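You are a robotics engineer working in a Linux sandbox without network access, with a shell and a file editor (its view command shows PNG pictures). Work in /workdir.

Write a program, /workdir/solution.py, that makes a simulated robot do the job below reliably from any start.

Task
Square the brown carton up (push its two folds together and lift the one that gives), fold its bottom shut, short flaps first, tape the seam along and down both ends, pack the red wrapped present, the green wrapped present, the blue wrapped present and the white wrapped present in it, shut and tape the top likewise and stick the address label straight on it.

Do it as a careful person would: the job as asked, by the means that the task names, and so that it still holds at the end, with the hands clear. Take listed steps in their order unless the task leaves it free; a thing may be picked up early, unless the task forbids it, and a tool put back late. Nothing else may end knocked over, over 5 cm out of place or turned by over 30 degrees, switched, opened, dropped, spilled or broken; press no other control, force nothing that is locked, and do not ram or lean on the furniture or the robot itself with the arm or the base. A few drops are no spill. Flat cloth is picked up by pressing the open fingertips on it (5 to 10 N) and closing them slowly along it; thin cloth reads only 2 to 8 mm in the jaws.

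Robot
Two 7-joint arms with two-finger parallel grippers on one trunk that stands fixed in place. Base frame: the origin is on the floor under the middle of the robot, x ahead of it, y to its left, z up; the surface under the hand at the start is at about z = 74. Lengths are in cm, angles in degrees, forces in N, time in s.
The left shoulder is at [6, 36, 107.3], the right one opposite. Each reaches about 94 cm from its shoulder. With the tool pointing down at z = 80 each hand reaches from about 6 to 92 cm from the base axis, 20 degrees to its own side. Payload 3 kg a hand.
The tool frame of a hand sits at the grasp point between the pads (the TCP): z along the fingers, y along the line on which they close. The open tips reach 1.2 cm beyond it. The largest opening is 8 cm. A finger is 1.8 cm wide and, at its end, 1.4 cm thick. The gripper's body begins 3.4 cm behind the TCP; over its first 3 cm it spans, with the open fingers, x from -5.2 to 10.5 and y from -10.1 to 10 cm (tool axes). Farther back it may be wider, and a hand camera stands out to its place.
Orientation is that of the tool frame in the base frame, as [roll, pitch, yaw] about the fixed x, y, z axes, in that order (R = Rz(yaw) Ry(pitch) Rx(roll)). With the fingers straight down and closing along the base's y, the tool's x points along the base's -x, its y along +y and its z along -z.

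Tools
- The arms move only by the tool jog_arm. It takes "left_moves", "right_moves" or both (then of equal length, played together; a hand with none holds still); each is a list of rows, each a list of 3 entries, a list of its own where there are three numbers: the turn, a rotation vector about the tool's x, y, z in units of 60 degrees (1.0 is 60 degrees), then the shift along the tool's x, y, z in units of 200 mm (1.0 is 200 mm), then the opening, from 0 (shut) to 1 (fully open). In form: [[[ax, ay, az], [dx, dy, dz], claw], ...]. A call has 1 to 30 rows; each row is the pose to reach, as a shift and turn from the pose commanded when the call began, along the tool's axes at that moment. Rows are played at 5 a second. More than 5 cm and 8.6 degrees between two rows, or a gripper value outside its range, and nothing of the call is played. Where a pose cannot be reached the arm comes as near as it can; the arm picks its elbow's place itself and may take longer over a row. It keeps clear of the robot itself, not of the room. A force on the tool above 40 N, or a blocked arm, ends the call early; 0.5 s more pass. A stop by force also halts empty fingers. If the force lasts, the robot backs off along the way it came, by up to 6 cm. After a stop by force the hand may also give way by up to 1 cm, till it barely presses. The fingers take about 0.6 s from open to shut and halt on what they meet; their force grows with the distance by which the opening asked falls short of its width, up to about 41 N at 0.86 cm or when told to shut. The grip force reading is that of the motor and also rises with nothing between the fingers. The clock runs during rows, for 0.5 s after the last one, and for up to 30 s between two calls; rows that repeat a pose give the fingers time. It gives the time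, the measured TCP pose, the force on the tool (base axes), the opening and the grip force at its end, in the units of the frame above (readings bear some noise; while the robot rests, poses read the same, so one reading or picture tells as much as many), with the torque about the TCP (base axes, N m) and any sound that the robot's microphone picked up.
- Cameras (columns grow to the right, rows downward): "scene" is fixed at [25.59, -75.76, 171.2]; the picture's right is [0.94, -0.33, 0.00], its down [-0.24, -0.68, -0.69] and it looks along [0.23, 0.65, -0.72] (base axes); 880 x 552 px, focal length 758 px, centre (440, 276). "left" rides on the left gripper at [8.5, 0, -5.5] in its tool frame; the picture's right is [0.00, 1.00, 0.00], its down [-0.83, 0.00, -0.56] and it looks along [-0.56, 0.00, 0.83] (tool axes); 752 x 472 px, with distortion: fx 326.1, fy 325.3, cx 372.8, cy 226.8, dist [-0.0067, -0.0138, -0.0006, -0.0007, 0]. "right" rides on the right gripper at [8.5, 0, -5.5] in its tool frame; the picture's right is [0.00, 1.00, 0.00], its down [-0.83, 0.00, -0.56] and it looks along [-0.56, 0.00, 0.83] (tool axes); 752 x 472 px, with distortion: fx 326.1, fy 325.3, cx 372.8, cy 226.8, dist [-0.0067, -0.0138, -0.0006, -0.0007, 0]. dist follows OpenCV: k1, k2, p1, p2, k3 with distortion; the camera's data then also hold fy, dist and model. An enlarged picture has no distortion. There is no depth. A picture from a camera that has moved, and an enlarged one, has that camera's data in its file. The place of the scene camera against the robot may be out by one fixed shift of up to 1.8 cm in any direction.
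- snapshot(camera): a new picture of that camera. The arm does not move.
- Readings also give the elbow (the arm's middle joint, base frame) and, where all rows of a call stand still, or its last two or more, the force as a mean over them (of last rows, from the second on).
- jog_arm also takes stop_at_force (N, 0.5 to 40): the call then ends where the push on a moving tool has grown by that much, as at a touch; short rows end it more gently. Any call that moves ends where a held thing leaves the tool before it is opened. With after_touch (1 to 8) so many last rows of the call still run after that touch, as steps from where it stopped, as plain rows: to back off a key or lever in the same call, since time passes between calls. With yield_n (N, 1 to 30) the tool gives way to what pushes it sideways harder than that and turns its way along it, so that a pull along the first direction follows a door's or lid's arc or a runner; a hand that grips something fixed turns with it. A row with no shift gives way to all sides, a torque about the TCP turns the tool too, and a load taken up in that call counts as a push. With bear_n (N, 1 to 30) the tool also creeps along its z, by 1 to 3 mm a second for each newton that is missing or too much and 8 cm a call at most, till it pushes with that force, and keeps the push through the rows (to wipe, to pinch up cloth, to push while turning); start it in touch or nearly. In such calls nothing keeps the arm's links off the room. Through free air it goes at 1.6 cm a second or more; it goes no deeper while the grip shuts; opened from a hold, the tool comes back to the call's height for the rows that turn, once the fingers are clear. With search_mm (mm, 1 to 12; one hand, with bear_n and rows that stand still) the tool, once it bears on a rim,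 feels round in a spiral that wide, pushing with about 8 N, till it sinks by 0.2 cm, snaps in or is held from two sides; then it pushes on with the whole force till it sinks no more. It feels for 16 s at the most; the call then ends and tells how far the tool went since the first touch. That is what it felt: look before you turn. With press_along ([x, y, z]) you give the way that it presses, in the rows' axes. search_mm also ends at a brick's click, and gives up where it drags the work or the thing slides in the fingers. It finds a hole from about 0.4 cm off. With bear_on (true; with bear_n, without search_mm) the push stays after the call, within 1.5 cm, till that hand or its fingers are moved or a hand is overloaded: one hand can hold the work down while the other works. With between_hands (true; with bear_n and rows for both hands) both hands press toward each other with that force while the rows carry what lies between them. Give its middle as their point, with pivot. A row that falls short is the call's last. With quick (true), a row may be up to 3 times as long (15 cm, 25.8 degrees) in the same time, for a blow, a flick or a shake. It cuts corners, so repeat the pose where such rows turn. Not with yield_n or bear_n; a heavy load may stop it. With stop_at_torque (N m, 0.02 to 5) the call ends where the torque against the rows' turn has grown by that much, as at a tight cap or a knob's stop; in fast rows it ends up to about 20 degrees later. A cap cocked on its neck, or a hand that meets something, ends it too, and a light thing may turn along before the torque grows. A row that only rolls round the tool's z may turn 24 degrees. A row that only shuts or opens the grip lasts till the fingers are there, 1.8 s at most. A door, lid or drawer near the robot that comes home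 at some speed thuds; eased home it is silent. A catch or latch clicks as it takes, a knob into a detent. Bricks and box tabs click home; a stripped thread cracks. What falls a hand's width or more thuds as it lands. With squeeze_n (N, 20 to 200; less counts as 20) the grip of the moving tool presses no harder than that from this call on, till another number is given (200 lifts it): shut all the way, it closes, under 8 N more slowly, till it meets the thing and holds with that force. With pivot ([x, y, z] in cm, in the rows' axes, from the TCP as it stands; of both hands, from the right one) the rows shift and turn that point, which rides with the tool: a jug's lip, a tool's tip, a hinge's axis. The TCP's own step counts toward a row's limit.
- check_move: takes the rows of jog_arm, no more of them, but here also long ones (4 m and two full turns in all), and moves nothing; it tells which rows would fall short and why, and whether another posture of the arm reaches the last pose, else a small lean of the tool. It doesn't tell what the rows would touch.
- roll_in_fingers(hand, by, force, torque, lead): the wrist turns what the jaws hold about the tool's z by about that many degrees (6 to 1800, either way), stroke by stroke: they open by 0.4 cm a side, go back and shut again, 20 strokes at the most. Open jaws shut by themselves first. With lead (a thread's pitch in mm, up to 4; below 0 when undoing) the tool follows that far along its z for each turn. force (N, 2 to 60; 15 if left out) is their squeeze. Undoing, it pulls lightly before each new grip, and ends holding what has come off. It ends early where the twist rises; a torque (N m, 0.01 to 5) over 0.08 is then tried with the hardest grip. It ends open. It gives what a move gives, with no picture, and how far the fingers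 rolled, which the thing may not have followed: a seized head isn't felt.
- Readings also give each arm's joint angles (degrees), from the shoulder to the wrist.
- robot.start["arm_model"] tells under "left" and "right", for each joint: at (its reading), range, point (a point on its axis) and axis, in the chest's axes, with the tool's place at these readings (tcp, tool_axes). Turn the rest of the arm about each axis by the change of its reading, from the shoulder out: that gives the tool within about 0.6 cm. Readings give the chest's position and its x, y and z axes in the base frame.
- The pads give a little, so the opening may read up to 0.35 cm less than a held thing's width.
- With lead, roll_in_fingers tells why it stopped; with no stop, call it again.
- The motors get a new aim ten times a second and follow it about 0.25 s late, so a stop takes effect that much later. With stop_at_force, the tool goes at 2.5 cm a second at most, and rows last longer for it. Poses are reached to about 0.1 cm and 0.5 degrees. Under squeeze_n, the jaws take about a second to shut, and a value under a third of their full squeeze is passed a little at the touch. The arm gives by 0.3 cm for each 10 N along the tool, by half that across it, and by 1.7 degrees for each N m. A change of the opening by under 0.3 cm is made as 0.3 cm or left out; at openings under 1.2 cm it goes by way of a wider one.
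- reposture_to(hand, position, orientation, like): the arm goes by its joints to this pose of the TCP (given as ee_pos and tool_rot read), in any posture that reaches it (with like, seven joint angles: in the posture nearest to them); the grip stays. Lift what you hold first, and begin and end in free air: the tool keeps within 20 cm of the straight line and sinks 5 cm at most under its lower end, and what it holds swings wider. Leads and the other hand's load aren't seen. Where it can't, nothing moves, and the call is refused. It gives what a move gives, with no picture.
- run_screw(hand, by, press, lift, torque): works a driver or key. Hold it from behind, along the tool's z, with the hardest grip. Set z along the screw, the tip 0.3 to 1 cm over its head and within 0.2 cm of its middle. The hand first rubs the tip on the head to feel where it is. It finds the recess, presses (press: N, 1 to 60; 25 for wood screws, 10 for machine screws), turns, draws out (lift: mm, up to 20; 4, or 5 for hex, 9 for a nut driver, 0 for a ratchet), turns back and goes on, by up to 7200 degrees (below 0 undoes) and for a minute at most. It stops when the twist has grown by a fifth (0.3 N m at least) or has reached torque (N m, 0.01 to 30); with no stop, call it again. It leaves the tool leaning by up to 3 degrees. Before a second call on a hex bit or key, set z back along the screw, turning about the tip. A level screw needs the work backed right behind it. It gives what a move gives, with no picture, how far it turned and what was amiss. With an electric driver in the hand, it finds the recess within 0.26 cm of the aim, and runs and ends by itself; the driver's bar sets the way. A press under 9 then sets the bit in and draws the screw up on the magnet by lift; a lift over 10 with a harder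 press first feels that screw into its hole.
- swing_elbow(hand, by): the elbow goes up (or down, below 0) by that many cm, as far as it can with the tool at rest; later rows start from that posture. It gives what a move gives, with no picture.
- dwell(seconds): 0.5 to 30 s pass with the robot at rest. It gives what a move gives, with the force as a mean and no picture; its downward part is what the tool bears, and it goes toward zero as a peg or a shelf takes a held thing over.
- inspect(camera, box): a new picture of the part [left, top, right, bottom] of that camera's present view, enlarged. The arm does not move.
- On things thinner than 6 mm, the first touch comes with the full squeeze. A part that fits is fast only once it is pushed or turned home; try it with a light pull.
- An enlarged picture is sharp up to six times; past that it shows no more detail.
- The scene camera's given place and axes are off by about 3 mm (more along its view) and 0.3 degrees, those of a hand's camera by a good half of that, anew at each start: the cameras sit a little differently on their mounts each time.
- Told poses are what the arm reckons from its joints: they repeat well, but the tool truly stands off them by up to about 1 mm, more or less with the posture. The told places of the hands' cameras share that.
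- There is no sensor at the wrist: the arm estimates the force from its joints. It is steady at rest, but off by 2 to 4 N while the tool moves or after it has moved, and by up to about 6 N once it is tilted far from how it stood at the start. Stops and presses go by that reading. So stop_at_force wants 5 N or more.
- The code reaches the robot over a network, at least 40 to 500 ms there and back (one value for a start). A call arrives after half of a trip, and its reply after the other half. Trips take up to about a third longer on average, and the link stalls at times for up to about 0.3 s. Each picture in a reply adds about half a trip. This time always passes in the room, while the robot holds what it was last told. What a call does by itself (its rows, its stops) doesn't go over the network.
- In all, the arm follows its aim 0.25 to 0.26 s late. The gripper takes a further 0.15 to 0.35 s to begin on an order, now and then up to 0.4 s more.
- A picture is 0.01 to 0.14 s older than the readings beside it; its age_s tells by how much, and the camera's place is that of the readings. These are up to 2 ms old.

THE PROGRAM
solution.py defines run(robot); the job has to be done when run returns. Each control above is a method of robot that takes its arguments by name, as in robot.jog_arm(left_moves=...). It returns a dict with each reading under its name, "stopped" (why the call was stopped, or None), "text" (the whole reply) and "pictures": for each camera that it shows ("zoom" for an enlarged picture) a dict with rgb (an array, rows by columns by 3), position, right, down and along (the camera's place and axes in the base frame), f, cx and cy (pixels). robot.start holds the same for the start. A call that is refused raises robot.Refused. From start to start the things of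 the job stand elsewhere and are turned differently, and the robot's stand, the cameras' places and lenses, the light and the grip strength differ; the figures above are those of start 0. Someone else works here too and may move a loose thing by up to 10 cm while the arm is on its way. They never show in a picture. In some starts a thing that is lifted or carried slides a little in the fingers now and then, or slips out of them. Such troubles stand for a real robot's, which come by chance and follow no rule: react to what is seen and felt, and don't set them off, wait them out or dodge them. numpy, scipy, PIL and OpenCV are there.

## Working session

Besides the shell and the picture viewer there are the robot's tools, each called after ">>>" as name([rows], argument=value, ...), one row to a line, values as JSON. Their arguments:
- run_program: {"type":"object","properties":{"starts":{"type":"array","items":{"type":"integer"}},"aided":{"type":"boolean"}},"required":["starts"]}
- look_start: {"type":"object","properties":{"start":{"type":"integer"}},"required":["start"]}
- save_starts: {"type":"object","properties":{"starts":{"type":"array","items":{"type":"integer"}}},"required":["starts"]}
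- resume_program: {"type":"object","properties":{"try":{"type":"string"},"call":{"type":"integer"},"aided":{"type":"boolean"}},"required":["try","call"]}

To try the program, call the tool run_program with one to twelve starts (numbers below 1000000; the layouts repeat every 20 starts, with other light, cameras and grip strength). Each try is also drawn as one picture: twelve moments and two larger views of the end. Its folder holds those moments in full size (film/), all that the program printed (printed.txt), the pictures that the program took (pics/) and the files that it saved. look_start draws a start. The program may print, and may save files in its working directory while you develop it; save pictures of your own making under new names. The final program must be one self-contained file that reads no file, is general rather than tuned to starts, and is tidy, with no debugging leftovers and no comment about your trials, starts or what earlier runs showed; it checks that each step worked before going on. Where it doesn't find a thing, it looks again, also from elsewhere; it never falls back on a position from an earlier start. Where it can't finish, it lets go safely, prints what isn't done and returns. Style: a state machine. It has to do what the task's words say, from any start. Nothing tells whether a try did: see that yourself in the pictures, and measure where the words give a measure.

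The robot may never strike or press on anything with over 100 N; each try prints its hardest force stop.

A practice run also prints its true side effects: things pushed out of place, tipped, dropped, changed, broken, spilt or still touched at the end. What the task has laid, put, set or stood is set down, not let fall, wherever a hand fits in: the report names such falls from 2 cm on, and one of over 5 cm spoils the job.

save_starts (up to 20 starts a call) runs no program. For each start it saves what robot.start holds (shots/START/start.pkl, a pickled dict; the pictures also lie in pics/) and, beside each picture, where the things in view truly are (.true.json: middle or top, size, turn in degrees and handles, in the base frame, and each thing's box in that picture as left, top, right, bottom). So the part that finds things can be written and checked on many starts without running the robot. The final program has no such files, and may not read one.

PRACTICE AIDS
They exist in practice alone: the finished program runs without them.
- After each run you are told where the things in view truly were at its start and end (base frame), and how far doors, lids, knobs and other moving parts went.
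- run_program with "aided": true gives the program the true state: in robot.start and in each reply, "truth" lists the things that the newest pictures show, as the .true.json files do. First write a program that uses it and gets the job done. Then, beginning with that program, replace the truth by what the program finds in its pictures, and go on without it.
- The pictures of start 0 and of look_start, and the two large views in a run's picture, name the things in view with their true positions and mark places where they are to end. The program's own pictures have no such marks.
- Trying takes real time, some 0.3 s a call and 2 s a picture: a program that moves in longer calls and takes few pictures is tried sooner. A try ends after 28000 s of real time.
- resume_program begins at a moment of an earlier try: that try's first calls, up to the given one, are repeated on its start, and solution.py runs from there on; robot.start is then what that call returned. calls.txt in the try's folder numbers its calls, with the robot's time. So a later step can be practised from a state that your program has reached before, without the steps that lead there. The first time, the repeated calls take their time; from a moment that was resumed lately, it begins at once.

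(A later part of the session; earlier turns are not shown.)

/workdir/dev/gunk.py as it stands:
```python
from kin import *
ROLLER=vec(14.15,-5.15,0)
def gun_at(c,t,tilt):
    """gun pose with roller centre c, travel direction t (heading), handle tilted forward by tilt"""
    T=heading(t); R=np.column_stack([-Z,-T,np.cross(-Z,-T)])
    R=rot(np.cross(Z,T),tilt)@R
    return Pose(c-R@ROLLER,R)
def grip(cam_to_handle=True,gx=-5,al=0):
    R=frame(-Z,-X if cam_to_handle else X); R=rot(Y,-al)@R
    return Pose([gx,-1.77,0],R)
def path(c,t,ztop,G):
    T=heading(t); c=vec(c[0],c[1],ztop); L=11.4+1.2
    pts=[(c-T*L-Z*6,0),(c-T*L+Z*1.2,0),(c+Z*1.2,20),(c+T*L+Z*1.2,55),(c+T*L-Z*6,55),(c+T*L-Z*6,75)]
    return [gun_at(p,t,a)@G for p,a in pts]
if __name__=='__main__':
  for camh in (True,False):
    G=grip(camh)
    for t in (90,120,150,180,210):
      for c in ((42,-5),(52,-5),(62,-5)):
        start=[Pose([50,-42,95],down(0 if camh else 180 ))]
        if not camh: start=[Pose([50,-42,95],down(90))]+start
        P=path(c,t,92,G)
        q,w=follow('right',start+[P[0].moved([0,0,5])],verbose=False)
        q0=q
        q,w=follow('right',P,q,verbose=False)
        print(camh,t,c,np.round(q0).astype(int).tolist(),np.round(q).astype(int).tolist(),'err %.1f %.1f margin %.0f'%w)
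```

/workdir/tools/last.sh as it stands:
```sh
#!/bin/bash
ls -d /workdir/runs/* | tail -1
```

```bash
cd /workdir; sed -n 1,250p src/p8*.py
```

```text
# ---------------------------------------------------------------- the job

STEPS = ('square the carton', 'fold the bottom', 'tape the bottom', *(f'pack the {name} present' for name in PRESENTS),
         'fold the top', 'tape the top', 'stick the label on')
SURVEYS = (((50, 16, 126, 3), (44, -26, 126, 18)), ((40, 24, 128, 10), (56, -34, 128, 2)),
           ((60, 8, 126, 0), (38, -16, 128, 8)))

# The hand's body fits the carton only along its middle, so the presents go there in two stacks. For each:
# the hand's lean, its offset along the present, the present's place across the carton and its foot at release.
STOWAGE = {'red': (15, 1.6, -1.3, 1.4), 'green': (20, -1.0, 3.6, 1.1), 'blue': (0, 1.4, -3.6, 4.3),
           'white': (10, -1.0, 3.6, 4.7)}


def sweep(first, last, step=5):
    """Values from first to last, without the first."""
    return np.linspace(first, last, int(np.ceil(np.max(np.abs(np.subtract(last, first))) / step)) + 1)[1:]


def expect(condition, complaint):
    if not condition:
        raise Trouble(complaint)


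class Job:
    """Each state looks at what it needs, acts, checks the result and returns the next state."""

    def __init__(self, robot):
        self.arms, self.scene, self.done = Arms(robot), Scene(), set()
        self.flat = self.carton = self.place = self.tube = None
        self.end = 'bottom'
        self.gun_home = None
        self.setbacks = Counter()

    # ---- looking

    def clear_height(self):
        return (self.carton.frame.p[2] if self.carton else ON_FLAPS) + 12

    def clutter(self):
        return [frame @ solid for frame, solid in self.scene.small_things()]

    def overview(self, which=0):
        self.arms.travel(self.clear_height(), **{hand: aim_camera(vec(x, y, z), (x + ahead, y, TABLE), -X).jaws(8)
                                                 for hand, (x, y, z, ahead) in zip(HANDS, SURVEYS[which])})
        return [self.arms.look(hand) for hand in HANDS]

    def views_across(self, centre, z, yaw=65):
        self.arms.travel(self.clear_height(), **{hand: overlook(sign, centre, z, yaw) for hand, sign in SIGN.items()})
        self.arms.unwind()
        return [self.arms.look(hand, self.clutter()) for hand in HANDS]

    def measure(self, *guesses):
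        """Look at the standing carton and keep whichever guess, once fitted, shows it best."""
        frame = guesses[0].frame
        for yaw, rise in ((65, 28), (45, 34)):
            views = self.views_across(frame.p, min(frame.p[2] + rise, 121), yaw)
            carton, match = best_carton(views, guesses)
            if match > 0.6:
                self.carton = carton
                return carton
        raise Trouble('the carton is not seen as expected')

    def taken(self):
        """Where no present and no board can be."""
        scene = self.scene
        solids = [rectangle(0, scene.edge, -90, 90), rectangle(0, 120, scene.left_end, 90)]
        solids += gun_solids(scene.gun) + [scene.feeder @ FEEDER, scene.label @ LABEL]
        solids += [scene.leaflet @ rectangle(-0.5, 30, -25, 25)] if scene.leaflet else []
        return solids + (self.carton.solids()[:1] if self.carton else [self.flat @ FLAT])

    # ---- states

    def survey(self):
        scene, views = self.scene, []
        for which in range(len(SURVEYS)):
            views += self.overview(which)
            scene.edge, scene.right_end, scene.left_end = find_table(views)
            scene.leaflet, scene.gun = find_leaflet(views, scene.edge), find_gun(views)
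            scene.label = scene.feeder = find_label(views)
            self.flat = find_flat_carton(views)
            if self.flat and scene.gun and scene.label:
                scene.board = find_board(views, self.taken())
            if scene.board:
                scene.presents = {name: find_present(views[-2], name, scene.board, self.taken()) for name in PRESENTS}
                if all(scene.presents.values()) and scene.leaflet:
                    break
        expect(scene.board, 'the things of the job were not all found')
        return self.slide_carton

    def find_flat_again(self):
        for which in range(len(SURVEYS)):
            flat = find_flat_carton(self.overview(which))
            if flat:
                self.flat = flat
                return
        raise Trouble('the flat carton was not found')

    def follow_flat(self, hands):
        """True if the flat carton still lies about where it was seen."""
        flat = follow_flat_carton([self.arms.look(hand, self.clutter()) for hand in hands], self.flat)
        if flat and self.flat.gap(flat)[0] < 2 and self.flat.gap(flat)[1] < 5:
            self.flat = flat
            return True
        self.find_flat_again()
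        return False

    def slide_carton(self):
        """Slide the flat carton to where both hands fit beside its folds, the one that gives on the left."""
        arms, goal = self.arms, self.scene.place_for_squaring(self.flat)
        for _ in range(4):
            shift, turn = self.flat.gap(goal)
            if shift < 1.2 and turn < 4:
                break
            midway = self.flat.toward(goal, 0.5).yaw
            press = Pose([0, 0, 2.3], down(wrap(midway - 45, 180) + 45 - midway), 8)
            arms.travel(TABLE + 20, left=overlook(1, goal.p + 20 * Y, TABLE + 42), right=self.flat @ press.up(12))
            if not self.follow_flat(HANDS):
                continue
            arms.move(right=self.flat @ press.up(1), step=2.5)
            arms.move(right=self.flat @ press.up(-0.6), step=0.3)
            arms.move(right=[frame @ press.up(-0.6) for frame in self.scene.way_to_slide(self.flat, goal)],
                      step=1, turn=3)
            self.find_flat_again()
        expect(self.flat.gap(goal)[0] < 3 and self.flat.gap(goal)[1] < 10, 'the flat carton did not slide')
        return self.square

    def square(self):
        """Push the folds together, lift the one that gives, and open the tube past square so that it stays open."""
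        arms = self.arms
        arms.travel(TABLE + 20, **{hand: self.flat @ beside_fold(sign, 1, 16) for hand, sign in SIGN.items()})
        if not self.follow_flat(HANDS):
            return self.slide_carton
        flat, preload = self.flat, 0.72 + 0.2 * self.setbacks['square']
        arms.move_both(flat, beside_fold, [(1, 4)], step=2.5)
        expect(not arms.move_both(flat, beside_fold, [(1, 1.4)], step=0.5, stop_at_force=10),
               'a hand met something beside the carton')
        arms.move_both(flat, beside_fold, [-preload], step=0.25)
        arms.move(left=[flat @ fold_lifted(angle, preload) for angle in sweep(0, 35, 1.5)])
        stations = ((37.5, 0, 0), (60, 25, 10), (90, 40, 20), (115, 60, 32), (136, 78, 42), (110, 57, 30),
                    (85, 40, 22), (66, 30, 20))
        arms.move_both(flat, folds_opened, [at for pair in zip(stations, stations[1:]) for at in sweep(*pair, 3.5)])
        arms.move(left=arms.aim[LEFT].moved(flat.R @ vec(-8, 0, 4)),
                  right=arms.aim[RIGHT].moved(flat.R @ vec(3, 0, 10)), step=0.8)
        return self.stand_up

    def stand_up(self):
        """Pinch the upper bottom flap and set the tube on its top flaps, its long walls across the robot."""
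        arms = self.arms
        tube = find_lying_carton(self.views_across(self.flat.p, TABLE + 40), self.flat)
        if tube is None:
            self.find_flat_again()
            self.count_setback('square', 'the carton did not open')
            return self.slide_carton
        x, y, yaw, corner = tube
        crease = level(x, y, yaw) @ level(2 * HALF_WIDTH * cos(corner), -5.05, 90, SKIN + 2 * HALF_WIDTH * sin(corner))
        self.place = self.scene.place_for_taping(ON_FLAPS, self.flat.p)
        arms.travel(TABLE + 28, left=crease @ at_lying_flap(12, 12, 40), right=overlook(-1, self.place.p - 22 * Y, 112))
        arms.move(left=crease @ [at_lying_flap(11.5, 0.5), at_lying_flap(5.3, 0)], step=2)
        arms.move(left=[crease @ at_lying_flap(5.3, rise, 62, opening)
                        for rise, opening in ((0.3, 3), (0.8, 1.5)) + ((1.5, 0),) * 4])
        expect(arms.pose[LEFT].opening > 0.15, 'the flap was missed')
        standing = Carton(level(*self.place.p[:2], 90, ON_FLAPS), 85 - corner)
        pinch = standing.frame @ Pose([-HALF_WIDTH * cos(corner), -HALF_WIDTH * sin(corner), 5.65], down(180), 0)
        arms.move(left=[crease @ at_lying_flap(5.3, 9, 62, 0), crease @ at_lying_flap(1, 16, 40, 0), pinch.up(8)],
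                  step=2, turn=5)
        arms.move(left=pinch.up(2.5), step=1.5)
        arms.move(left=pinch.up(-1.2), step=0.4, stop_at_force=6)
        arms.grip(LEFT, 4)
        self.carton = standing
        self.measure(standing)
        self.done.add('square the carton')
        return self.fold_short_flaps

    def turn_carton(self, goal):
        """Pinch the right long flap and carry the open carton to the goal frame."""
        arms = self.arms
        for _ in range(3):
            carton = self.carton
            shift, turn = carton.frame.gap(goal)
            if shift < 2 and turn < 6:
                return
            pinch = pinch_right_flap(carton.long[-1])
            arms.travel(self.clear_height() + 2, left=overlook(1, goal.p + 14 * Y, self.clear_height() + 10),
                        right=carton.frame @ pinch.up(4))
            missed = arms.move(right=carton.frame @ pinch, step=0.5, stop_at_force=10) or arms.grip(RIGHT, 0) < 0.15
            if not missed:
                pinch = pinch.jaws(0)
                arms.move(right=[carton.frame.toward(goal, share) @ pinch.up(0.6) for share in np.linspace(0, 1, 17)]
                          + [goal @ pinch], step=1.5)
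                carton = carton.placed(goal)
            arms.grip(RIGHT, 4)
            self.measure(carton)
        raise Trouble('the carton did not turn')

    def fold_short_flaps(self):
        """Both at once and past level, so that they stay well bent."""
        arms = self.arms
        self.turn_carton(level(*self.place.p[:2], 90, self.place.p[2]))
        frame = self.carton.frame
        arms.travel(self.clear_height(), **{hand: frame @ at_short(sign, -4, 12) for hand, sign in SIGN.items()})
        arms.move_both(frame, at_short, [(-3.5, 4)], step=2)
        jammed = arms.move_both(frame, push_short, [0, *sweep(0, 120)], step=0.6, stop_at_force=18)
        reached = (frame.inv() @ arms.aim[LEFT]).p
        angle = np.clip(bearing([reached[2], 11 - reached[0]]), 0, 90) if jammed else 90
        arms.move_both(frame, push_short, [angle, 0.7 * angle, 0.45 * angle], step=1)
        arms.move_both(frame, at_short, [(0, 12)])
        self.measure(*(Carton(frame, 2, self.carton.long.values(), short) for short in ((57, 57), (0, 0))))
        expect(not jammed and min(self.carton.short.values()) > 30, 'the short flaps did not fold')
        return self.fold_long_flaps

    def fold_long_flaps(self):
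        """The right hand folds its flap over the short ones and anchors the carton; the left sweeps the other shut."""
        arms = self.arms
        self.turn_carton(self.place)
        frame, right, left = self.carton.frame, self.carton.long[-1], self.carton.long[1]
        arms.travel(self.clear_height(), left=frame @ press_short_flaps(11), right=frame @ on_right_edge(right, 4))
        arms.move(left=frame @ press_short_flaps(6), right=frame @ on_right_edge(right, 1))
        arms.move(left=frame @ press_short_flaps(-0.3), step=0.8)
        arms.move(right=frame @ on_right_edge(right, -0.5), step=0.3)
        arms.move(right=[frame @ on_right_edge(angle, -0.5) for angle in sweep(right, 32, 4)])
        arms.move(left=frame @ press_short_flaps(11), step=2.5)
        arms.move(left=frame @ sweep_left_flap(left, 6, 2.5))
        arms.move(right=[frame @ on_right_edge(angle, -0.4 + angle / 300) for angle in sweep(32, 90)], step=0.7)
        arms.move(left=frame @ sweep_left_flap(left, 0, 2.5), step=2)
        arms.move(left=[frame @ sweep_left_flap(angle) for angle in (left, *sweep(left, 62))], step=0.8)
        arms.move(right=frame @ [on_right_edge(90, 1.5), on_right_edge(55, 2), on_right_edge(20, 6)], step=1.2)
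        arms.move(left=[frame @ sweep_left_flap(angle) for angle in sweep(62, 90)] + [frame @ sweep_left_flap(90, -0.4)])
        return self.check_folded

    def check_folded(self):
        frame = self.carton.frame
        self.arms.move(right=frame @ Pose([2, -18, 20], down(90), 8))
        shut = Carton(frame, 2, (90, 90), (90, 90))
        self.carton, match = best_carton([self.arms.look(RIGHT, self.clutter())], [shut])
        expect(match > 0.6 and min(self.carton.long.values()) > 75, 'the long flaps are not shut')
        self.done.add(f'fold the {self.end}')
        return self.take_gun

    def take_gun(self):
        arms, scene = self.arms, self.scene
        for rise, back in ((16, 0), (16, 0), (34, 6), (16, 0), (34, -6), (16, 0)):
            arms.travel(self.clear_height() + 2, right=scene.gun @ GUN_GRIP.moved((-back, 0, rise)).jaws(8))
            gun = find_gun([arms.look(RIGHT)])
            settled = gun is not None and rise < 20 and gun.gap(scene.gun)[0] < 2
            scene.gun = gun or scene.gun
            if settled:
                break
        expect(settled, 'the tape gun was not found')
```

```bash
cd /workdir; sed -n 250,500p src/p8*.py; cat dev/probe.py
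```

```text
        expect(settled, 'the tape gun was not found')
        grip = scene.gun @ GUN_GRIP.jaws(6)
        arms.move(right=grip.up(5), step=2.5)
        expect(not arms.move(right=grip, step=0.5, stop_at_force=10), 'the hand met the tape gun too early')
        expect(1.8 < arms.grip(RIGHT, 0, squeeze_n=200) < 2.6, 'the tape gun was missed')
        self.gun_home, scene.gun = scene.gun, None
        arms.move(right=grip.jaws(0).at_height(self.clear_height() + 12), step=2.5)
        return self.tape

    def tape(self):
        """Up the far wall, along the seam and down the near wall; tilting the gun back then cuts the tape."""
        arms, frame = self.arms, self.carton.frame

        def gun(x, rise, tilt):
            return frame @ gun_on_lid(x, rise, tilt) @ GUN_GRIP.jaws(0)
        arms.sounds.clear()
        start = gun(14.5, 8, 0)
        arms.move(right=[Pose([*arms.aim[RIGHT].p[:2], start.p[2]], start.R, 0),
                         start.moved(frame.R @ vec(-4, -14, 0)), start], step=3.5)
        arms.move(right=gun(14, -5, 0), step=2)
        arms.move(right=gun(11.9, -5, 0), step=0.3)
        corner = [gun(11.3 + 0.65 * cos(angle), 0.75 * sin(angle), 0) for angle in sweep(0, 90, 15)]
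        arms.move(right=[gun(11.9, -0.3, 0), *corner, gun(2, 0.75, 0)], step=0.55)
        expect('rip' in arms.sounds, 'the tape did not take hold')
        arms.move(left=arms.aim[LEFT].up(6), step=1)
        arms.move(left=[frame @ sweep_left_flap(90, 7, 14), frame @ hold_beside_tape(10).moved(8 * Y)])
        arms.move(right=[gun(x, 0.75, tilt) for x, tilt in ((-2, 10), (-6, 20), (-9, 30), (-11.4, 40))], step=0.7)
        arms.move(left=frame @ [hold_beside_tape(6), hold_beside_tape(1)])
        arms.move(left=frame @ hold_beside_tape(-0.5), step=0.3)
        corner = [gun(-11.4 - 0.8 * sin(angle), 0.8 * cos(angle), 40 + angle * 12 / 90) for angle in sweep(0, 90, 15)]
        arms.move(right=[*corner, gun(-11.9, -1, 52), gun(-11.9, -5, 52)], step=0.5)
        for tilt in range(46, 20, -4):
            arms.move(right=gun(-11.9, -5, tilt), turn=3)
            if 'snap' in arms.sounds:
                break
        arms.move(right=[gun(-15, -5, tilt), gun(-15, 8, tilt)], step=1.5)
        arms.move(right=gun(-12, 8, 30).moved(frame.R @ (-18 * Y)), left=frame @ hold_beside_tape(10), step=2.5)
        return self.check_taped

    def put_gun_back(self):
        arms, home = self.arms, self.gun_home @ GUN_GRIP.jaws(0)
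        arms.move(right=home.at_height(max(arms.aim[RIGHT].p[2], self.clear_height() + 8)), step=3.5)
        arms.move(right=home.up(3), step=2.5)
        arms.move(right=home.up(-0.5), step=0.4, stop_at_force=9)
        arms.grip(RIGHT, 6)
        self.scene.gun, self.gun_home = self.gun_home, None

    def check_taped(self):
        self.put_gun_back()
        frame = self.carton.frame
        self.measure(*(Carton(frame, 2, long, (90, 90)) for long in ((90, 90), (45, 45))))
        expect(min(self.carton.long.values()) > 75, 'the tape does not hold the flaps')
        self.done.add(f'tape the {self.end}')
        return self.turn_over if self.end == 'bottom' else self.take_label

    def turn_over(self):
        """Squeeze the long walls between both hands' fingertips and roll the carton end over end."""
        arms, axis = self.arms, self.carton.frame.at_height(0)

        def squeeze(*stations, **options):
            return arms.move_both(axis, squeeze_wall, stations, **options)
        arms.travel(self.clear_height(), **{hand: axis @ squeeze_wall(sign, FLIP_GRIP_Z + 14, 0, 4)
                                            for hand, sign in SIGN.items()})
        squeeze((FLIP_GRIP_Z + 5, 0, 1.5), step=2.5)
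        expect(not squeeze((FLIP_GRIP_Z, 0, 1.5), step=0.5, stop_at_force=10), 'a hand met something beside the carton')
        squeeze((FLIP_GRIP_Z, 0, -0.8), step=0.4)
        squeeze((FLIP_Z, 0, -0.8), step=1.5)
        squeeze(*((FLIP_Z, turn, -0.8) for turn in sweep(0, 180, 6)))
        squeeze((FLIP_END_Z + 1.5, 180, -0.8), step=1.2)
        squeeze((FLIP_END_Z - 0.1, 180, -0.8), step=0.3)
        squeeze((FLIP_END_Z, 180, 1.5), step=0.5)
        squeeze((FLIP_END_Z + 6, 180, 2), (FLIP_END_Z + 22, 180, 6), (FLIP_END_Z + 22, 90, 6))
        self.measure(Carton(axis.at_height(ON_BOTTOM), -2), self.carton)
        expect(self.carton.frame.p[2] < ON_FLAPS - 1, 'the carton was not turned over')
        self.end = 'top'
        return self.open_long_flaps

    def open_long_flaps(self):
        """Bend the long flaps far out, so that they stay clear of the hand's camera."""
        arms, frame = self.arms, self.carton.frame
        arms.travel(self.clear_height(), **{hand: frame @ at_long(sign, 2, 11, 15) for hand, sign in SIGN.items()})
        arms.move_both(frame, at_long, [(2, 5.5, 15)], step=2)
        arms.move_both(frame, push_long_out, [0, *sweep(0, -125, 6)])
        arms.move_both(frame, push_long_out, [-100, -75, -50], step=1.5)
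        self.measure(*(Carton(frame, self.carton.shear, long) for long in ((-64, -64), (0, 0))))
        expect(max(self.carton.long.values()) < -45, 'the long flaps did not stay open')
        return self.pack

    def grasp_for(self, name):
        """The grasp of a present that has the most room, with the wrist in the middle of its range."""
        size, present, (lean, offset, _, _) = PRESENTS[name], self.scene.presents[name], STOWAGE[name]
        others = copy(self.scene)
        others.presents = {key: frame for key, frame in self.scene.presents.items() if key != name}
        grasps = [present @ level(0, 0, turn, 0) @ Pose([-offset, 0, size[2] - 0.6], leaning(0, lean), size[1] + 1.6)
                  for turn in range(0, 360, 90 if size[0] == size[1] else 180)]
        return min(grasps, key=lambda grasp: np.sum(np.maximum(1 - others.clearances(cloud(hand_at(grasp))), 0) ** 2)
                   + (wrap(bearing(-grasp.R[:, 0]) + 55) / 130) ** 8 + abs(wrap(bearing(-grasp.R[:, 0]) + 55)) / 1000)

    def reach_for(self, name):
        """Hover over the present until it is seen right below; the grasp for it."""
        arms, scene = self.arms, self.scene
        overviews = iter(range(len(SURVEYS)))
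        for _ in range(7):
            before = scene.presents[name]
            if before:
                arms.travel(self.clear_height() + 3, left=self.grasp_for(name).up(13).jaws(8))
                views = [arms.look(LEFT)]
            else:
                views = self.overview(next(overviews, 0))
            found = [find_present(view, name, scene.board, self.taken()) for view in views]
            scene.presents[name] = next(filter(None, found), None)
            if before and scene.presents[name] and before.gap(scene.presents[name])[0] < 3:
                return self.grasp_for(name)
        raise Trouble(f'the {name} present was not found')

    def pack(self):
        arms, floor = self.arms, self.carton.frame.at_height(TABLE)
        name = next(name for name in PRESENTS if f'pack the {name} present' not in self.done)
        size, (lean, offset, across, foot) = PRESENTS[name], STOWAGE[name]
        arms.travel(self.clear_height(), right=overlook(-1, floor.p - 20 * Y, TABLE + 36))
        grasp = self.reach_for(name)
        arms.move(left=grasp.up(3), step=2.5)
        expect(not arms.move(left=grasp, step=0.5, stop_at_force=10), f'the hand met the {name} present too early')
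        expect(abs(arms.grip(LEFT, 0, squeeze_n=20) - size[1]) < 0.5, f'the {name} present was missed')
        stowed = floor @ Pose([0, across + offset, foot + size[2] - 0.6], leaning(-90, lean), 0)
        arms.move(left=grasp.jaws(0).up(3), step=1.5)
        arms.travel(TABLE + 25, left=stowed.at_height(TABLE + 25))
        arms.move(left=stowed.at_height(TABLE + 16), step=2.5)
        arms.move(left=stowed, step=0.5, stop_at_force=12)
        expect(abs(arms.pose[LEFT].opening - size[1]) < 0.5, f'the {name} present slipped out')
        arms.grip(LEFT, size[1] + 1.2)
        if name == 'red':
            arms.move(left=[floor @ Pose([0, y, z], leaning(-90, lean), opening) for y, z, lean, opening in (
                (0.3, 6, 15, size[1] + 1.2), (3.8, 6, 24, 2), (3.8, 4.2, 24, 2), (0.8, 4.2, 16, 2), (1.5, 5, 17, 2))],
                step=0.7)
        arms.move(left=arms.aim[LEFT].at_height(TABLE + 25), step=2.5)
        self.scene.presents[name] = None
        self.done.add(f'pack the {name} present')
        self.measure(self.carton)
        return self.pack if name != list(PRESENTS)[-1] else self.raise_long_flaps

    def raise_long_flaps(self):
        """Bring the long flaps back to just outside upright, where the short ones pass between them."""
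        arms, overbend = self.arms, 19
        for _ in range(5):
            frame, angles = self.carton.frame, self.carton.long.values()
            if -15 < min(angles) and max(angles) < 0:
                self.place = self.scene.place_for_taping(ON_BOTTOM, frame.p)
                return self.fold_short_flaps
            if min(angles) <= -15:
                first = min(angles) - 10
                outside = against_flap(first - 5, 8.5, 30, 0.9, 1)
                arms.travel(self.clear_height(), **{hand: frame @ at_long(sign, outside[0] - 1, 14, 15)
                                                    for hand, sign in SIGN.items()})
                arms.move_both(frame, at_long, [(*outside, 30)], step=2.5)
                arms.move_both(frame, push_long_in, [first, *sweep(first, overbend, 7)])
                arms.move_both(frame, at_long, [(-7, 7, 35)], step=1.5)
                overbend += 6
            else:
                arms.travel(self.clear_height(), **{hand: frame @ at_long(sign, 2.8, 12, 15)
                                                    for hand, sign in SIGN.items()})
                arms.move_both(frame, at_long, [(2.8, 6, 12)], step=2)
                arms.move_both(frame, push_long_out, [-10], step=0.5)
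                arms.move_both(frame, at_long, [(2.8, 6, 12)])
            self.measure(Carton(frame, self.carton.shear, (-5, -5)), self.carton)
        raise Trouble('the long flaps do not stay upright')

    def take_label(self):
        arms, scene = self.arms, self.scene
        arms.travel(self.clear_height(), right=overlook(-1, self.carton.frame.p - 20 * Y, TABLE + 36))
        for rise in (17, 17, 30, 17):
            arms.travel(self.clear_height(), left=scene.label @ Pose([-4, 0, rise], down(-60), 8))
            label = find_label([arms.look(LEFT)])
            settled = label is not None and rise < 20 and label.gap(scene.label)[0] < 2
            scene.label = scene.feeder = label or scene.label
            if settled:
                break
        expect(settled, 'the label was not found')
        arms.move(left=label @ at_label(0, 10, 50, 4.5))
        arms.move(left=label @ [at_label(0.5, 3, 50, 4.5), at_label(0.7, 0.4, 50, 4.5), at_label(1.2, 0.4, 50, 4.5)],
                  step=1)
        arms.grip(LEFT, 0, squeeze_n=200)
        arms.move(left=label @ [at_label(1.5, 2.5, 45, 0), at_label(2.5, 6, 40, 0), at_label(3, 12, 40, 0)], step=0.6)
        return self.stick_label

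    def stick_label(self):
        """Stand the hanging label on its far end on the left flap, tip it down flat, let go and press it on."""
        arms, frame = self.arms, self.carton.frame
        arms.move(left=frame @ lay_label(57).up(8), step=2.5)
        arms.move(left=frame @ lay_label(57).up(1), step=1.5)
        arms.move(left=[frame @ lay_label(angle) for angle in (57, *sweep(57, 0))], step=0.6)
        arms.grip(LEFT, 1.2)
        arms.move(left=frame @ lay_label(0, 1.2, 3), step=0.3)
        arms.move(left=frame @ lay_label(0, 1.2, 8), step=1)
        laid = frame @ level(-0.5, 3.6, 0, LID)
        arms.travel(self.clear_height(), left=laid @ Pose([0, -3, 14], down(-90), 8))
        label = find_label_on_lid(arms.look(LEFT), laid)
        expect(label, 'the label is not on the carton')
        for x in (4, 0, -4):
            press = label @ tool([x, 0, 0], down(0), 3)
            arms.move(left=press.up(2), step=2.5)
            arms.move(left=press.up(-0.8), step=0.3, stop_at_force=10)
            arms.move(left=press.up(2), step=1)
        expect(abs(wrap(label.yaw - frame.yaw, 180)) < 10, 'the label is crooked')
        self.done.add('stick the label on')
        return None

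    # ---- setbacks

    def count_setback(self, name, reason):
        self.setbacks[name] += 1
        print(f'{name}: {reason}')
        if self.setbacks[name] > 2:
            raise GiveUp

    def let_go(self):
        """Put down what is held and take the hands clear."""
        if self.gun_home:
            self.put_gun_back()
        self.arms.move(**{hand: self.arms.aim[hand].at_height(max(self.arms.aim[hand].p[2], self.clear_height()))
                          for hand in HANDS}, step=2)

    def run(self, state):
        try:
            while state:
                try:
                    state = state()
                except Trouble as trouble:
                    self.count_setback(state.__name__, trouble)
                    raise GiveUp
        except GiveUp:
            pass
        self.let_go()
        left_over = [step for step in STEPS if step not in self.done]
        print('Not done: ' + ', '.join(left_over) if left_over else 'All done.')


class GiveUp(Exception):
    """A step has failed too often."""


def run(robot):
    job = Job(robot)
    job.run(job.survey)
"""Instrumentation around dev/main.py: log.txt (calls), brief.txt (states, estimates vs truth), look_N.pkl, state_N.pkl."""
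import sys, glob, pickle, shutil, time, traceback, os, numpy as np
import main as M
from main import *
class S: n=0; t=0; truth={}; now={}; elbow=0; looks=[]; minm=(99,'')
LOG=open('log.txt','a'); BR=open('brief.txt','a')
def log(*a): print(*a,file=LOG,flush=True)
def brief(*a): print(*a,file=BR,flush=True); log('==',*a)
r1=lambda v,d=1: str(np.round(np.asarray(v,float),d).tolist()).replace(' ','')
ri=lambda v: str(np.round(np.asarray(v,float)).astype(int).tolist()).replace(' ','')
RANGE=np.array([[-164,164],[-99,99],[-164,164],[6,174],[-164,164],[-33,179],[-209,119]])
def key(t): return t['name']+(str(t['size'][0]) if t['name']=='wrapped present' else '')
call0=Arms.call
def call(self,name,**k):
    S.n+=1; f=sys._getframe(1); where=[]
    while f:
        if isinstance(f.f_locals.get('self'),Job) and f.f_code.co_name!='run': where.append('%s:%d'%(f.f_code.co_name,f.f_lineno))
        f=f.f_back
    try: r=call0(self,name,**k)
    except Trouble as e: brief(f'#{S.n} REFUSED',where[:2],str(e)[:200]); raise
    S.t=r.get('t',S.t)
    if r.get('truth'): S.now={key(t):t for t in r['truth']}; S.truth.update(S.now)
    if name in('snapshot','inspect'): log(f'#{S.n} {name} {k.get("camera")}',' '.join(where[:2])); return r
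    hands=[h for h in HANDS if h+'_moves' in k or k.get('hand')==h]
    extra=[str(r['stopped'])[:130]] if r.get('stopped') else []
    extra+=[k_+':'+str(v)[:120] for k_,v in r.items() if 'out of reach' in k_ or k_=='heard' and v]
    o=[f'#{S.n} t{S.t:.0f}',name[:3] if name!='jog_arm' else '',' '.join(where[:2])]
    for h in hands:
        o.append(f'| {h[0]}{r1(self.pose[h].p)} F{ri(self.force[h])} o{self.pose[h].opening} q{ri(self.joints[h])}')
        m=np.minimum(self.joints[h]-RANGE[:,0],RANGE[:,1]-self.joints[h])
        if m.min()<S.minm[0]: S.minm=(round(m.min()),f'{h[0]}J{m.argmin()+1}#{S.n}')
    S.elbow=max(S.elbow,r['left_elbow'][1]); log(*o,*extra)
    odd=[e for e in extra if 'as much as was asked' not in e and not set(e[6:].replace(',',' ').split())<={'rip','snap'}]
    big=[h[0]+ri(self.force[h]) for h in HANDS if np.linalg.norm(self.force[h])>19]
    if odd or big: brief(f'#{S.n}',where[:2],*odd,*big)
    return r
Arms.call=call
look0=Arms.look
def look(self,hand,hidden=()):
    v=look0(self,hand,hidden); v.n=S.n
    pickle.dump(dict(hand=hand,pose=self.pose,hidden=list(hidden),colour=self.table_colour[hand],truth=S.now,position=v.position),open(f'look_{S.n}.pkl','wb'))
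    return v
Arms.look=look
def true_carton(T,like):
    try:
        f=vec(*T['brown carton']['centre']); yaw=T['brown carton']['yaw']; th=T['brown carton left wall']['now']
        b=vec(*T['brown carton back wall']['centre']); c=(f+b)/2
    except KeyError: return None
    return c,wrap(yaw-like,180)+like,th
def flaps(T):
    return ' '.join('%s%s%.0f'%(w[0],e[0].upper(),T[k]['now']) for e in('bottom','top') for w in('front','back','left','right') for k in[f'brown carton {w} {e} flap'] if k in T and 'now' in T[k] and not 88<T[k]['now']<92)
best0=M.best_carton
def best(views,guesses):
    t0=time.time(); c,m=best0(views,guesses); p=c.params(); T=S.truth; tc=true_carton(T,p[2])
    o=[f' #{S.n} carton',r1(p[:3]),'z%.0f'%c.frame.p[2],'sh%.0f'%p[3],'L'+ri(p[4:6]),'S'+ri(p[6:]),'m%.2f'%m]
    if tc: o+=['| err',r1(c.frame.R.T@(c.frame.p-tc[0]-4.7*Z)),'%.1f'%(p[2]-tc[1]),'th%.0f'%tc[2],flaps(T)]
    brief(*o); pickle.dump(dict(looks=[v.n for v in views],guesses=guesses,got=c,truth=dict(T)),open(f'fit_{S.n}.pkl','wb')); return c,m
M.best_carton=best
def spy(name,truth):
    f0=getattr(M,name)
    def f(*a,**k):
        r=f0(*a,**k)
        try: e=truth(r,*a)
        except Exception as x: e=''
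        if e is not None: brief(f' #{S.n}',name,a[1] if name=='find_present' else '','NONE' if r is None else (r1([*r.p[:2],r.yaw]) if isinstance(r,Pose) else r1(r)),e)
        return r
    setattr(M,name,f)
def off(r,k,turn=0,per=360,d=(0,0,0),quiet=True):
    t=S.truth[k]; c=level(*t['centre'][:2],t['yaw'])@vec(*d)
    if r is None: return 'true'+r1(t['centre'])+str(t['yaw'])+' tilt'+str(t.get('tilt'))
    e=[r.p[0]-c[0],r.p[1]-c[1],wrap(r.yaw-t['yaw']-turn,per)]
    return None if quiet and max(map(abs,e[:2]))<0.5 and abs(e[2])<2.5 else 'err'+r1(e)+' z%.1f'%t['centre'][2]
spy('find_flat_carton',lambda r,*a: off(r,'brown carton',d=(7.5,0,0),quiet=False))
spy('find_lying_carton',lambda r,*a: r1(S.truth['brown carton']['centre'])+str(S.truth['brown carton']['yaw'])+' th%.0f'%S.truth['brown carton left wall']['now'])
spy('find_gun',lambda r,*a: off(r,'red tape gun'))
spy('find_label',lambda r,*a: off(r,'address label',90))
spy('find_label_on_lid',lambda r,*a: off(r,'address label',90,180,quiet=False)+' tilt%d'%S.truth['address label']['tilt'])
spy('find_present',lambda r,v,n,*a: off(r,'wrapped present%.1f'%PRESENTS[n][0],0,90 if n=='green' else 180))
def stowed(job):
    K=job.carton.frame.at_height(TABLE); o=[]
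    for n,s in PRESENTS.items():
        t=S.truth.get('wrapped present%.1f'%s[0])
        if t and f'pack the {n} present' in job.done: o.append(n[0]+r1(K.inv()@vec(*t['centre']))+'t%d'%t['tilt'])
    return ' '.join(o)
STATES='survey slide_carton square stand_up fold_short_flaps fold_long_flaps check_folded take_gun tape check_taped turn_over open_long_flaps pack raise_long_flaps take_label stick_label'.split()
class Stop(BaseException): pass
def run(robot,stop=None,states=STATES,first=None):
    shutil.copy(M.__file__,'main_used.py'); job=Job(robot); state='survey'; t0=time.time()
    S.t=robot.start['t']
    if S.t>0.5:
        for f in sorted(glob.glob('/workdir/runs/*/state_*_*.pkl'),key=os.path.getmtime,reverse=True):
            if f.endswith('_%.1f.pkl'%S.t):
                d=pickle.load(open(f,'rb'))
                if all(d['arms']['pose'][h].gap(job.arms.pose[h])[0]<0.3 for h in HANDS): break
        else: raise SystemExit('no saved state')
        job.__dict__.update(d['job']); job.arms.__dict__.update(d['arms']); S.n=d['n']; S.truth=d['truth']; state=first or d['state']
    def wrap_state(name):
        f0=getattr(Job,name)
        def f(self):
            pickle.dump(dict(job={k:v for k,v in self.__dict__.items() if k!='arms'},arms={k:v for k,v in self.arms.__dict__.items() if k!='robot'},n=S.n,truth=S.truth,state=name),open('state_%d_%.1f.pkl'%(S.n,S.t),'wb'))
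            brief(f'>{name} #{S.n} t{S.t:.0f}',stowed(self) if name in('raise_long_flaps','take_label') else '')
            if stop and stop(name,self): raise Stop
            try: return f0(self)
            except Trouble as e: brief(f'TROUBLE #{S.n}',name,str(e)[:150]); raise
        f.__name__=name; setattr(Job,name,f)
    for name in states: wrap_state(name)
    try: job.run(getattr(job,state))
    except Stop: pass
    except Exception: brief(traceback.format_exc()[-900:]); raise
    finally: brief(f'END #{S.n} t{S.t:.0f} real{time.time()-t0:.0f} elbow{S.elbow:.0f}/{job.scene.left_end or 0:.0f} margin{S.minm} done{len(job.done)}')
```

```bash
cd /workdir; for s in 10 0 17; do echo "--- $s"; cat runs/044_start$s/brief.txt; done; tail -12 runs/044_start10/log.txt; tail -8 runs/044_start0/log.txt; cat dev/kin.py; cat tools/build.sh tools/p.sh tools/v.sh
```

```text
--- 10
>survey #0 t0 
 #3 find_gun  [63.4,-43.1,9.3] 
 #3 find_flat_carton  [61.4,-13.8,-89.9] err[-0.1,-0.3,0.1] z74.2
>slide_carton #3 t2 
#8 ['slide_carton:1025', 'f:103'] r[-6,-2,20]
 #12 find_flat_carton  [55.7,-13.7,-84.2] err[-0.1,-0.3,-0.2] z74.2
>square #12 t20 
#19 ['square:1043', 'f:103'] r[2,-19,-3]
>stand_up #22 t52 
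 #27 find_lying_carton  [54.9,-5.0,-84.5,61.0] [55.0,-5.2,74.2]-84.0 th62
 #37 carton [54.7,-14.3,90.0] z91 sh19 L[0,-1] S[2,0] m0.96 | err [0.2,-0.0,0.0] -0.0 th72 fB0 bB-2 lB0 rB0 fT0 bT0 lT-0 rT1
>fold_short_flaps #37 t78 
 #46 carton [55.0,-14.0,91.8] z91 sh3 L[-3,0] S[57,57] m0.89 | err [0.3,-0.2,0.0] -0.2 th87 fB0 bB-2 lB56 rB57 fT0 bT0 lT-0 rT1
>fold_long_flaps #46 t99 
 #54 carton [54.9,-13.2,21.1] z91 sh5 L[2,-4] S[57,57] m0.88 | err [-0.1,0.1,0.0] 0.1 th87 fB0 bB-2 lB56 rB57 fT1 bT1 lT-0 rT1
#60 ['fold_long_flaps:1126', 'f:103'] left hand out of reach, approached as far as the arm can:row 2 (row 2: the arm would meet the other arm; short by 1.4 cm and 0.0 degrees)
TROUBLE #60 fold_long_flaps left hand out of reach, approached as far as the arm can
#61 ['let_go:1372'] left hand out of reach, approached as far as the arm can:row 1 (row 1: the arm would meet the other arm; short by 1.9 cm and 0.0 degrees)
Traceback (most recent call last):
  File "/workdir/dev/probe.py", line 107, in run
    try: job.run(getattr(job,state))
         ~~~~~~~^^^^^^^^^^^^^^^^^^^^
  File "/workdir/dev/main.py", line 1385, in run
    self.let_go()
    ~~~~~~~~~~~^^
  File "/workdir/dev/main.py", line 1372, in let_go
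    self.arms.move(**{hand: self.arms.aim[hand].at_height(max(self.arms.aim[hand].p[2], self.clear_height()))
    ~~~~~~~~~~~~~~^^^^^^^^^^^^^^^^^^^^^^^^^^^^^^^^^^^^^^^^^^^^^^^^^^^^^^^^^^^^^^^^^^^^^^^^^^^^^^^^^^^^^^^^^^^
  File "/workdir/dev/main.py", line 865, in move
    raise Trouble(problem.split(';')[0])
main.Trouble: left hand out of reach, approached as far as the arm can

END #61 t127 real253 elbow35/54 margin(31, 'rJ4#40') done1
--- 0
>survey #0 t0 
 #3 find_label  [70.2,24.4,-3.0] err[-0.2,-0.1,-3.0] z81.5
 #3 find_flat_carton  [54.6,-4.5,-172.5] 
>slide_carton #3 t3 
 #13 find_flat_carton  [54.6,-4.8,-121.2] 
 #22 find_flat_carton  [54.5,-5.1,-105.8] err[-0.0,0.0,0.2] z74.2
 #31 find_flat_carton  [54.5,-4.7,-96.9] err[-0.1,-0.1,0.1] z74.2
>square #31 t55 
>stand_up #41 t86 
 #45 find_lying_carton  [55.5,3.4,-96.6,60.5] [55.5,3.3,74.2]-97.0 th61
 #56 carton [54.2,-8.3,90.6] z91 sh19 L[-4,-2] S[3,1] m0.95 | err [0.2,-0.2,0.0] 0.6 th73 fB0 bB-4 lB0 rB0 fT0 bT0 lT-1 rT1
>fold_short_flaps #56 t114 
 #65 carton [54.6,-7.7,91.3] z91 sh1 L[-4,-1] S[57,57] m0.82 | err [0.2,-0.3,0.0] 0.3 th88 fB1 bB-4 lB56 rB58 fT0 bT0 lT-1 rT1
>fold_long_flaps #65 t135 
 #73 carton [54.8,-7.2,21.1] z91 sh5 L[2,-5] S[57,57] m0.83 | err [-0.1,-0.1,0.0] 0.1 th87 fB0 bB-4 lB55 rB58 fT1 bT1 lT-1 rT1
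#83 ['fold_long_flaps:1130', 'f:103'] left hand out of reach, approached as far as the arm can:row 3 (row 3: the arm would meet the other arm; short by 0.6 cm and 0.0 degrees)
TROUBLE #83 fold_long_flaps left hand out of reach, approached as far as the arm can
END #84 t174 real353 elbow41/59 margin(8, 'lJ7#82') done1
--- 17
>survey #0 t0 
 #3 find_flat_carton  [46.4,-12.7,-78.8] err[-0.2,0.0,0.2] z74.2
>slide_carton #3 t3 
#8 ['slide_carton:1025', 'f:103'] r[-8,-4,22]
#9 ['slide_carton:1026', 'f:103'] r[-4,-10,20]
 #12 find_flat_carton  [48.7,-7.5,-80.9] err[-0.2,0.1,0.1] z74.2
>square #12 t21 
#18 ['square:1042', 'f:103'] l[-4,18,6]
#19 ['square:1043', 'f:103'] l[-5,17,10] r[2,-20,0]
>stand_up #22 t52 
 #25 find_lying_carton  [47.7,0.6,-81.2,60.3] [47.6,0.4,74.2]-81.0 th61
 #36 carton [51.8,-13.8,90.4] z91 sh19 L[-2,0] S[1,0] m0.95 | err [0.1,-0.4,0.0] 0.4 th72 fB-0 bB0 lB0 rB0 fT1 bT0 lT-0 rT0
>fold_short_flaps #36 t78 
 #45 carton [52.1,-14.0,91.3] z91 sh1 L[-4,2] S[57,57] m0.90 | err [-0.0,-0.5,0.0] 0.3 th88 fB-0 bB0 lB57 rB57 fT1 bT0 lT-0 rT0
>fold_long_flaps #45 t97 
 #53 carton [52.3,-12.5,20.9] z91 sh5 L[-1,2] S[57,57] m0.88 | err [0.2,-0.1,0.0] -0.1 th87 fB-0 bB-0 lB57 rB56 fT1 bT0 lT-0 rT0
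#59 ['fold_long_flaps:1126', 'f:103'] left hand out of reach, approached as far as the arm can:row 4 (row 4: the arm would meet the other arm; short by 2.3 cm and 0.0 degrees)
TROUBLE #59 fold_long_flaps left hand out of reach, approached as far as the arm can
END #60 t126 real243 elbow37/59 margin(21, 'lJ4#22') done1
    self.let_go()
    ~~~~~~~~~~~^^
  File "/workdir/dev/main.py", line 1372, in let_go
    self.arms.move(**{hand: self.arms.aim[hand].at_height(max(self.arms.aim[hand].p[2], self.clear_height()))
    ~~~~~~~~~~~~~~^^^^^^^^^^^^^^^^^^^^^^^^^^^^^^^^^^^^^^^^^^^^^^^^^^^^^^^^^^^^^^^^^^^^^^^^^^^^^^^^^^^^^^^^^^^
                      for hand in HANDS}, step=2)
                      ^^^^^^^^^^^^^^^^^^^^^^^^^^^
  File "/workdir/dev/main.py", line 865, in move
    raise Trouble(problem.split(';')[0])
main.Trouble: left hand out of reach, approached as far as the arm can

== END #61 t127 real253 elbow35/54 margin(31, 'rJ4#40') done1
#80 t167  fold_long_flaps:1127 f:103 | l[47.6,-3.4,105.1] F[2,0,0] o7.99 q[-30,55,98,115,-70,87,108]
#81 t170  fold_long_flaps:1128 f:103 | r[61.2,-5.7,93.3] F[1,-1,12] o0.0 q[28,24,-6,108,41,55,-115]
#82 t171  fold_long_flaps:1129 f:103 | l[47.5,-3.4,99.0] F[2,0,1] o7.99 q[-28,58,92,118,-74,82,111]
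#83 t172  fold_long_flaps:1130 f:103 | l[48.0,-4.6,99.1] F[1,1,2] o7.99 q[-26,57,91,116,-74,82,110] left hand out of reach, approached as far as the arm can:row 3 (row 3: the arm would meet the other arm; short by 0.6 cm and 0.0 degrees)
== #83 ['fold_long_flaps:1130', 'f:103'] left hand out of reach, approached as far as the arm can:row 3 (row 3: the arm would meet the other arm; short by 0.6 cm and 0.0 degrees)
== TROUBLE #83 fold_long_flaps left hand out of reach, approached as far as the arm can
#84 t174  let_go:1372 | l[48.0,-4.6,103.3] F[1,-1,-1] o7.99 q[-27,56,95,114,-71,85,108] | r[61.1,-5.6,103.1] F[1,-1,0] o0.0 q[27,16,-6,105,36,64,-107]
== END #84 t174 real353 elbow41/59 margin(8, 'lJ7#82') done1
from lib import *
import pickle
M=pickle.load(open('/workdir/shots/0/start.pkl','rb'))['arm_model']
CH=vec(0,0,107.28)
def rod(a,t):
    K=np.array([[0,-a[2],a[1]],[a[2],0,-a[0]],[-a[1],a[0],0]]); return np.eye(3)+np.sin(t)*K+(1-np.cos(t))*K@K
def fk(h,q):
    m=M[h]; R=np.eye(3); p=np.zeros(3); A=[];P=[]
    for i in range(7):
        a=unit(m['axis'][i]); c=np.array(m['point'][i]); A.append(R@a); P.append(R@c+p+CH)
        Q=rod(a,np.radians(q[i]-m['at'][i])); p=p+R@(c-Q@c); R=R@Q
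    return Pose(R@np.array(m['tcp'])+p+CH,R@np.array(m['tool_axes']).T),np.array(A),np.array(P)
def ik(h,T,q,it=60,pull=0.0):
    q=np.array(q,float); lo,hi=np.array(M[h]['range']).T; mid=(lo+hi)/2; half=(hi-lo)/2
    for k in range(it):
        F,A,P=fk(h,q); e=np.r_[(T.p-F.p)/20,np.radians(rotvec(T.R@F.R.T))]
        if np.abs(e).max()<2e-4 and k>2: break
        J=np.vstack([np.cross(A,F.p-P).T/20,A.T])
        u=(q-mid)/half; w=1/(1+ 30*np.abs(u)**8); Jw=J*w
        Ji=Jw.T@np.linalg.inv(Jw@J.T+1e-4*np.eye(6))
        g=-0.05*np.sign(u)*np.abs(u)**7*(k<it-15)
        d=Ji@e+(np.eye(7)-Ji@J)@g; d*=min(1,0.25/max(np.abs(d).max(),1e-9))
        q=np.clip(q+np.degrees(d),lo,hi)
    F,_,P=fk(h,q); return q,F.gap(T),np.min(np.minimum(q-lo,hi-q)),P
def follow(h,poses,q=None,verbose=True):
    q=np.array(M[h]['at']) if q is None else q; cur=fk(h,q)[0]; worst=(0,0,999)
    for T in poses:
        d,a=cur.gap(T); n=int(max(1,d/5,a/10)); w=[0,0,999]
        for k in range(1,n+1):
            q,g,m,P=ik(h,cur.toward(T,k/n),q); w=[max(w[0],g[0]),max(w[1],g[1]),min(w[2],m)]
        cur=T; worst=(max(worst[0],w[0]),max(worst[1],w[1]),min(worst[2],w[2]))
        if verbose: print(h[0],T,np.round(q).astype(int).tolist(),'err %.1f %.1f margin %.0f'%tuple(w),'elbow',P[3].round().tolist(),'wrist',P[5].round().tolist())
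    return q,worst
#!/bin/bash
cd /workdir; cat src/p[0-9]*.py > dev/main.py
#!/bin/bash
# montage of last N pictures: p.sh N cols width [glob]
cd /workdir; d=${RUN:-$(tools/last.sh)}
python3 tools/montage.py view/m.png ${2:-3} ${3:-500} $(ls $d/pics/*${4}*.png | tail -${1:-6})
#!/bin/bash
# montage of the newest run's pictures: v.sh cols width [sed range]
cd /workdir; d=${RUN:-$(tools/last.sh)}
python3 tools/montage.py view/m.png ${1:-3} ${2:-500} $(ls $d/pics/*.png | grep -v /000_ | sed -n "${3:-1,\$p}")
```

```bash
cd /workdir; grep -n "fold_long_flaps" runs/044_start10/log.txt | cut -c1-260; grep -n "fold_long_flaps" runs/044_start0/log.txt | cut -c1-230|tail -9; grep -n "def fold_long2" -A45 dev/job.py
```

```text
60:== >fold_long_flaps #46 t99 
61:#47 t102  turn_carton:1088 fold_long_flaps:1119 | l[49.9,12.7,113.2] F[-1,1,0] o8.0 q[7,-12,20,122,4,69,-40] | r[62.7,-13.6,101.3] F[3,0,0] o4.02 q[19,14,2,110,-1,57,-70]
62:#48 t104  turn_carton:1090 fold_long_flaps:1119 | r[62.7,-13.6,97.2] F[2,-1,0] o4.02 q[19,16,2,112,-1,51,-70]
63:#49 t106  turn_carton:1090 fold_long_flaps:1119 | r[62.7,-13.6,97.2] F[2,-1,0] o0.35 q[19,16,2,112,-1,52,-70]
64:#50 t110  turn_carton:1093 fold_long_flaps:1119 | r[58.1,-20.3,97.2] F[1,0,1] o0.31 q[22,6,-5,126,1,47,-5]
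65:#51 t112  turn_carton:1096 fold_long_flaps:1119 | r[58.1,-20.3,97.2] F[0,0,0] o4.02 q[22,6,-5,126,1,47,-5]
70:#55 t118  fold_long_flaps:1121 f:103 | l[53.5,-9.2,103.5] F[-2,0,2] o8.0 q[17,23,31,96,-13,64,-17] | r[64.1,-19.0,104.3] F[2,-1,-1] o0.0 q[26,14,-17,106,26,67,-113]
71:#56 t119  fold_long_flaps:1122 f:103 | l[53.4,-9.2,98.5] F[-2,0,1] o8.0 q[18,26,30,100,-15,58,-16] | r[64.1,-19.0,101.3] F[0,0,0] o0.0 q[26,16,-16,108,27,64,-114]
72:#57 t121  fold_long_flaps:1123 f:103 | l[53.4,-9.2,92.4] F[-1,2,5] o7.96 q[19,31,28,102,-18,51,-14]
73:#58 t123  fold_long_flaps:1124 f:103 | r[64.1,-19.1,100.4] F[-2,-1,10] o0.0 q[26,16,-16,108,28,63,-115]
74:#59 t125  fold_long_flaps:1125 f:103 | r[62.7,-15.1,99.2] F[4,-1,7] o0.0 q[24,18,-12,109,38,64,-119]
75:#60 t126  fold_long_flaps:1126 f:103 | l[53.4,-9.2,95.3] F[-2,1,0] o8.0 q[18,28,29,101,-16,54,-15] left hand out of reach, approached as far as the arm can:row 2 (row 2: the arm would meet the other arm; short by 1.4 cm and 0.0 degrees)
76:== #60 ['fold_long_flaps:1126', 'f:103'] left hand out of reach, approached as far as the arm can:row 2 (row 2: the arm would meet the other arm; short by 1.4 cm and 0.0 degrees)
77:== TROUBLE #60 fold_long_flaps left hand out of reach, approached as far as the arm can
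92:#77 t158  fold_long_flaps:1124 f:103 | r[64.1,-13.4,100.3] F[-2,-2,12] o0.0 q[25,18,-10,106,27,61,-109]
93:#78 t160  fold_long_flaps:1125 f:103 | r[62.5,-9.0,99.1] F[0,-1,12] o0.0 q[24,20,-6,106,37,62,-113]
94:#79 t164  fold_long_flaps:1126 f:103 | l[53.2,-3.2,103.5] F[0,1,0] o7.99 q[-25,71,98,101,-70,94,9]
95:#80 t167  fold_long_flaps:1127 f:103 | l[47.6,-3.4,105.1] F[2,0,0] o7.99 q[-30,55,98,115,-70,87,108]
96:#81 t170  fold_long_flaps:1128 f:103 | r[61.2,-5.7,93.3] F[1,-1,12] o0.0 q[28,24,-6,108,41,55,-115]
97:#82 t171  fold_long_flaps:1129 f:103 | l[47.5,-3.4,99.0] F[2,0,1] o7.99 q[-28,58,92,118,-74,82,111]
98:#83 t172  fold_long_flaps:1130 f:103 | l[48.0,-4.6,99.1] F[1,1,2] o7.99 q[-26,57,91,116,-74,82,110] left hand out of reach, approached as far as the arm can:row 3 (row 3: the arm would meet the other arm; short by 0.6 cm and 0.
99:== #83 ['fold_long_flaps:1130', 'f:103'] left hand out of reach, approached as far as the arm can:row 3 (row 3: the arm would meet the other arm; short by 0.6 cm and 0.0 degrees)
100:== TROUBLE #83 fold_long_flaps left hand out of reach, approached as far as the arm can
171:def fold_long2(b,K):
172-    press=lambda z: (K@tool([0,4.3,z],down(-90)),8)
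173-    b.go(left=press(11),right=rim_pose(K,0,4)); b.go(left=press(6),right=rim_pose(K,0,1))
174-    b.go(left=press(-0.3),step=0.8)
175-    b.go(right=rim_pose(K,0,-0.5),step=0.3)
176-    b.go(right=[rim_pose(K,a,-0.5,20+a/3) for a in np.linspace(0,32,9)[1:]]); b.snap('left'); b.show('first')
177-    b.go(left=press(11),step=2.5)
178-    b.go(left=[sweep_pose(K,0,6,2.5)])
179-    b.go(right=[rim_pose(K,a,-0.4,30) for a in np.linspace(32,80,11)[1:]]+[rim_pose(K,80,0.2,40),rim_pose(K,85,0.2,40,r=6),rim_pose(K,90,0.3,40,r=5),rim_pose(K,90,-0.1,40,r=5)],step=0.7); b.snap('left'); b.show('anchored')
180-    b.go(left=sweep_pose(K,0,0,2.5),step=2)
181-    b.go(left=[sweep_pose(K,a) for a in np.linspace(0,90,19)]+[sweep_pose(K,90,-0.4)],step=0.8); b.snap('left'); b.show('second')
182-    b.go(right=[rim_pose(K,90,3,40,r=5),rim_pose(K,90,12,20,r=0)],step=2)
```

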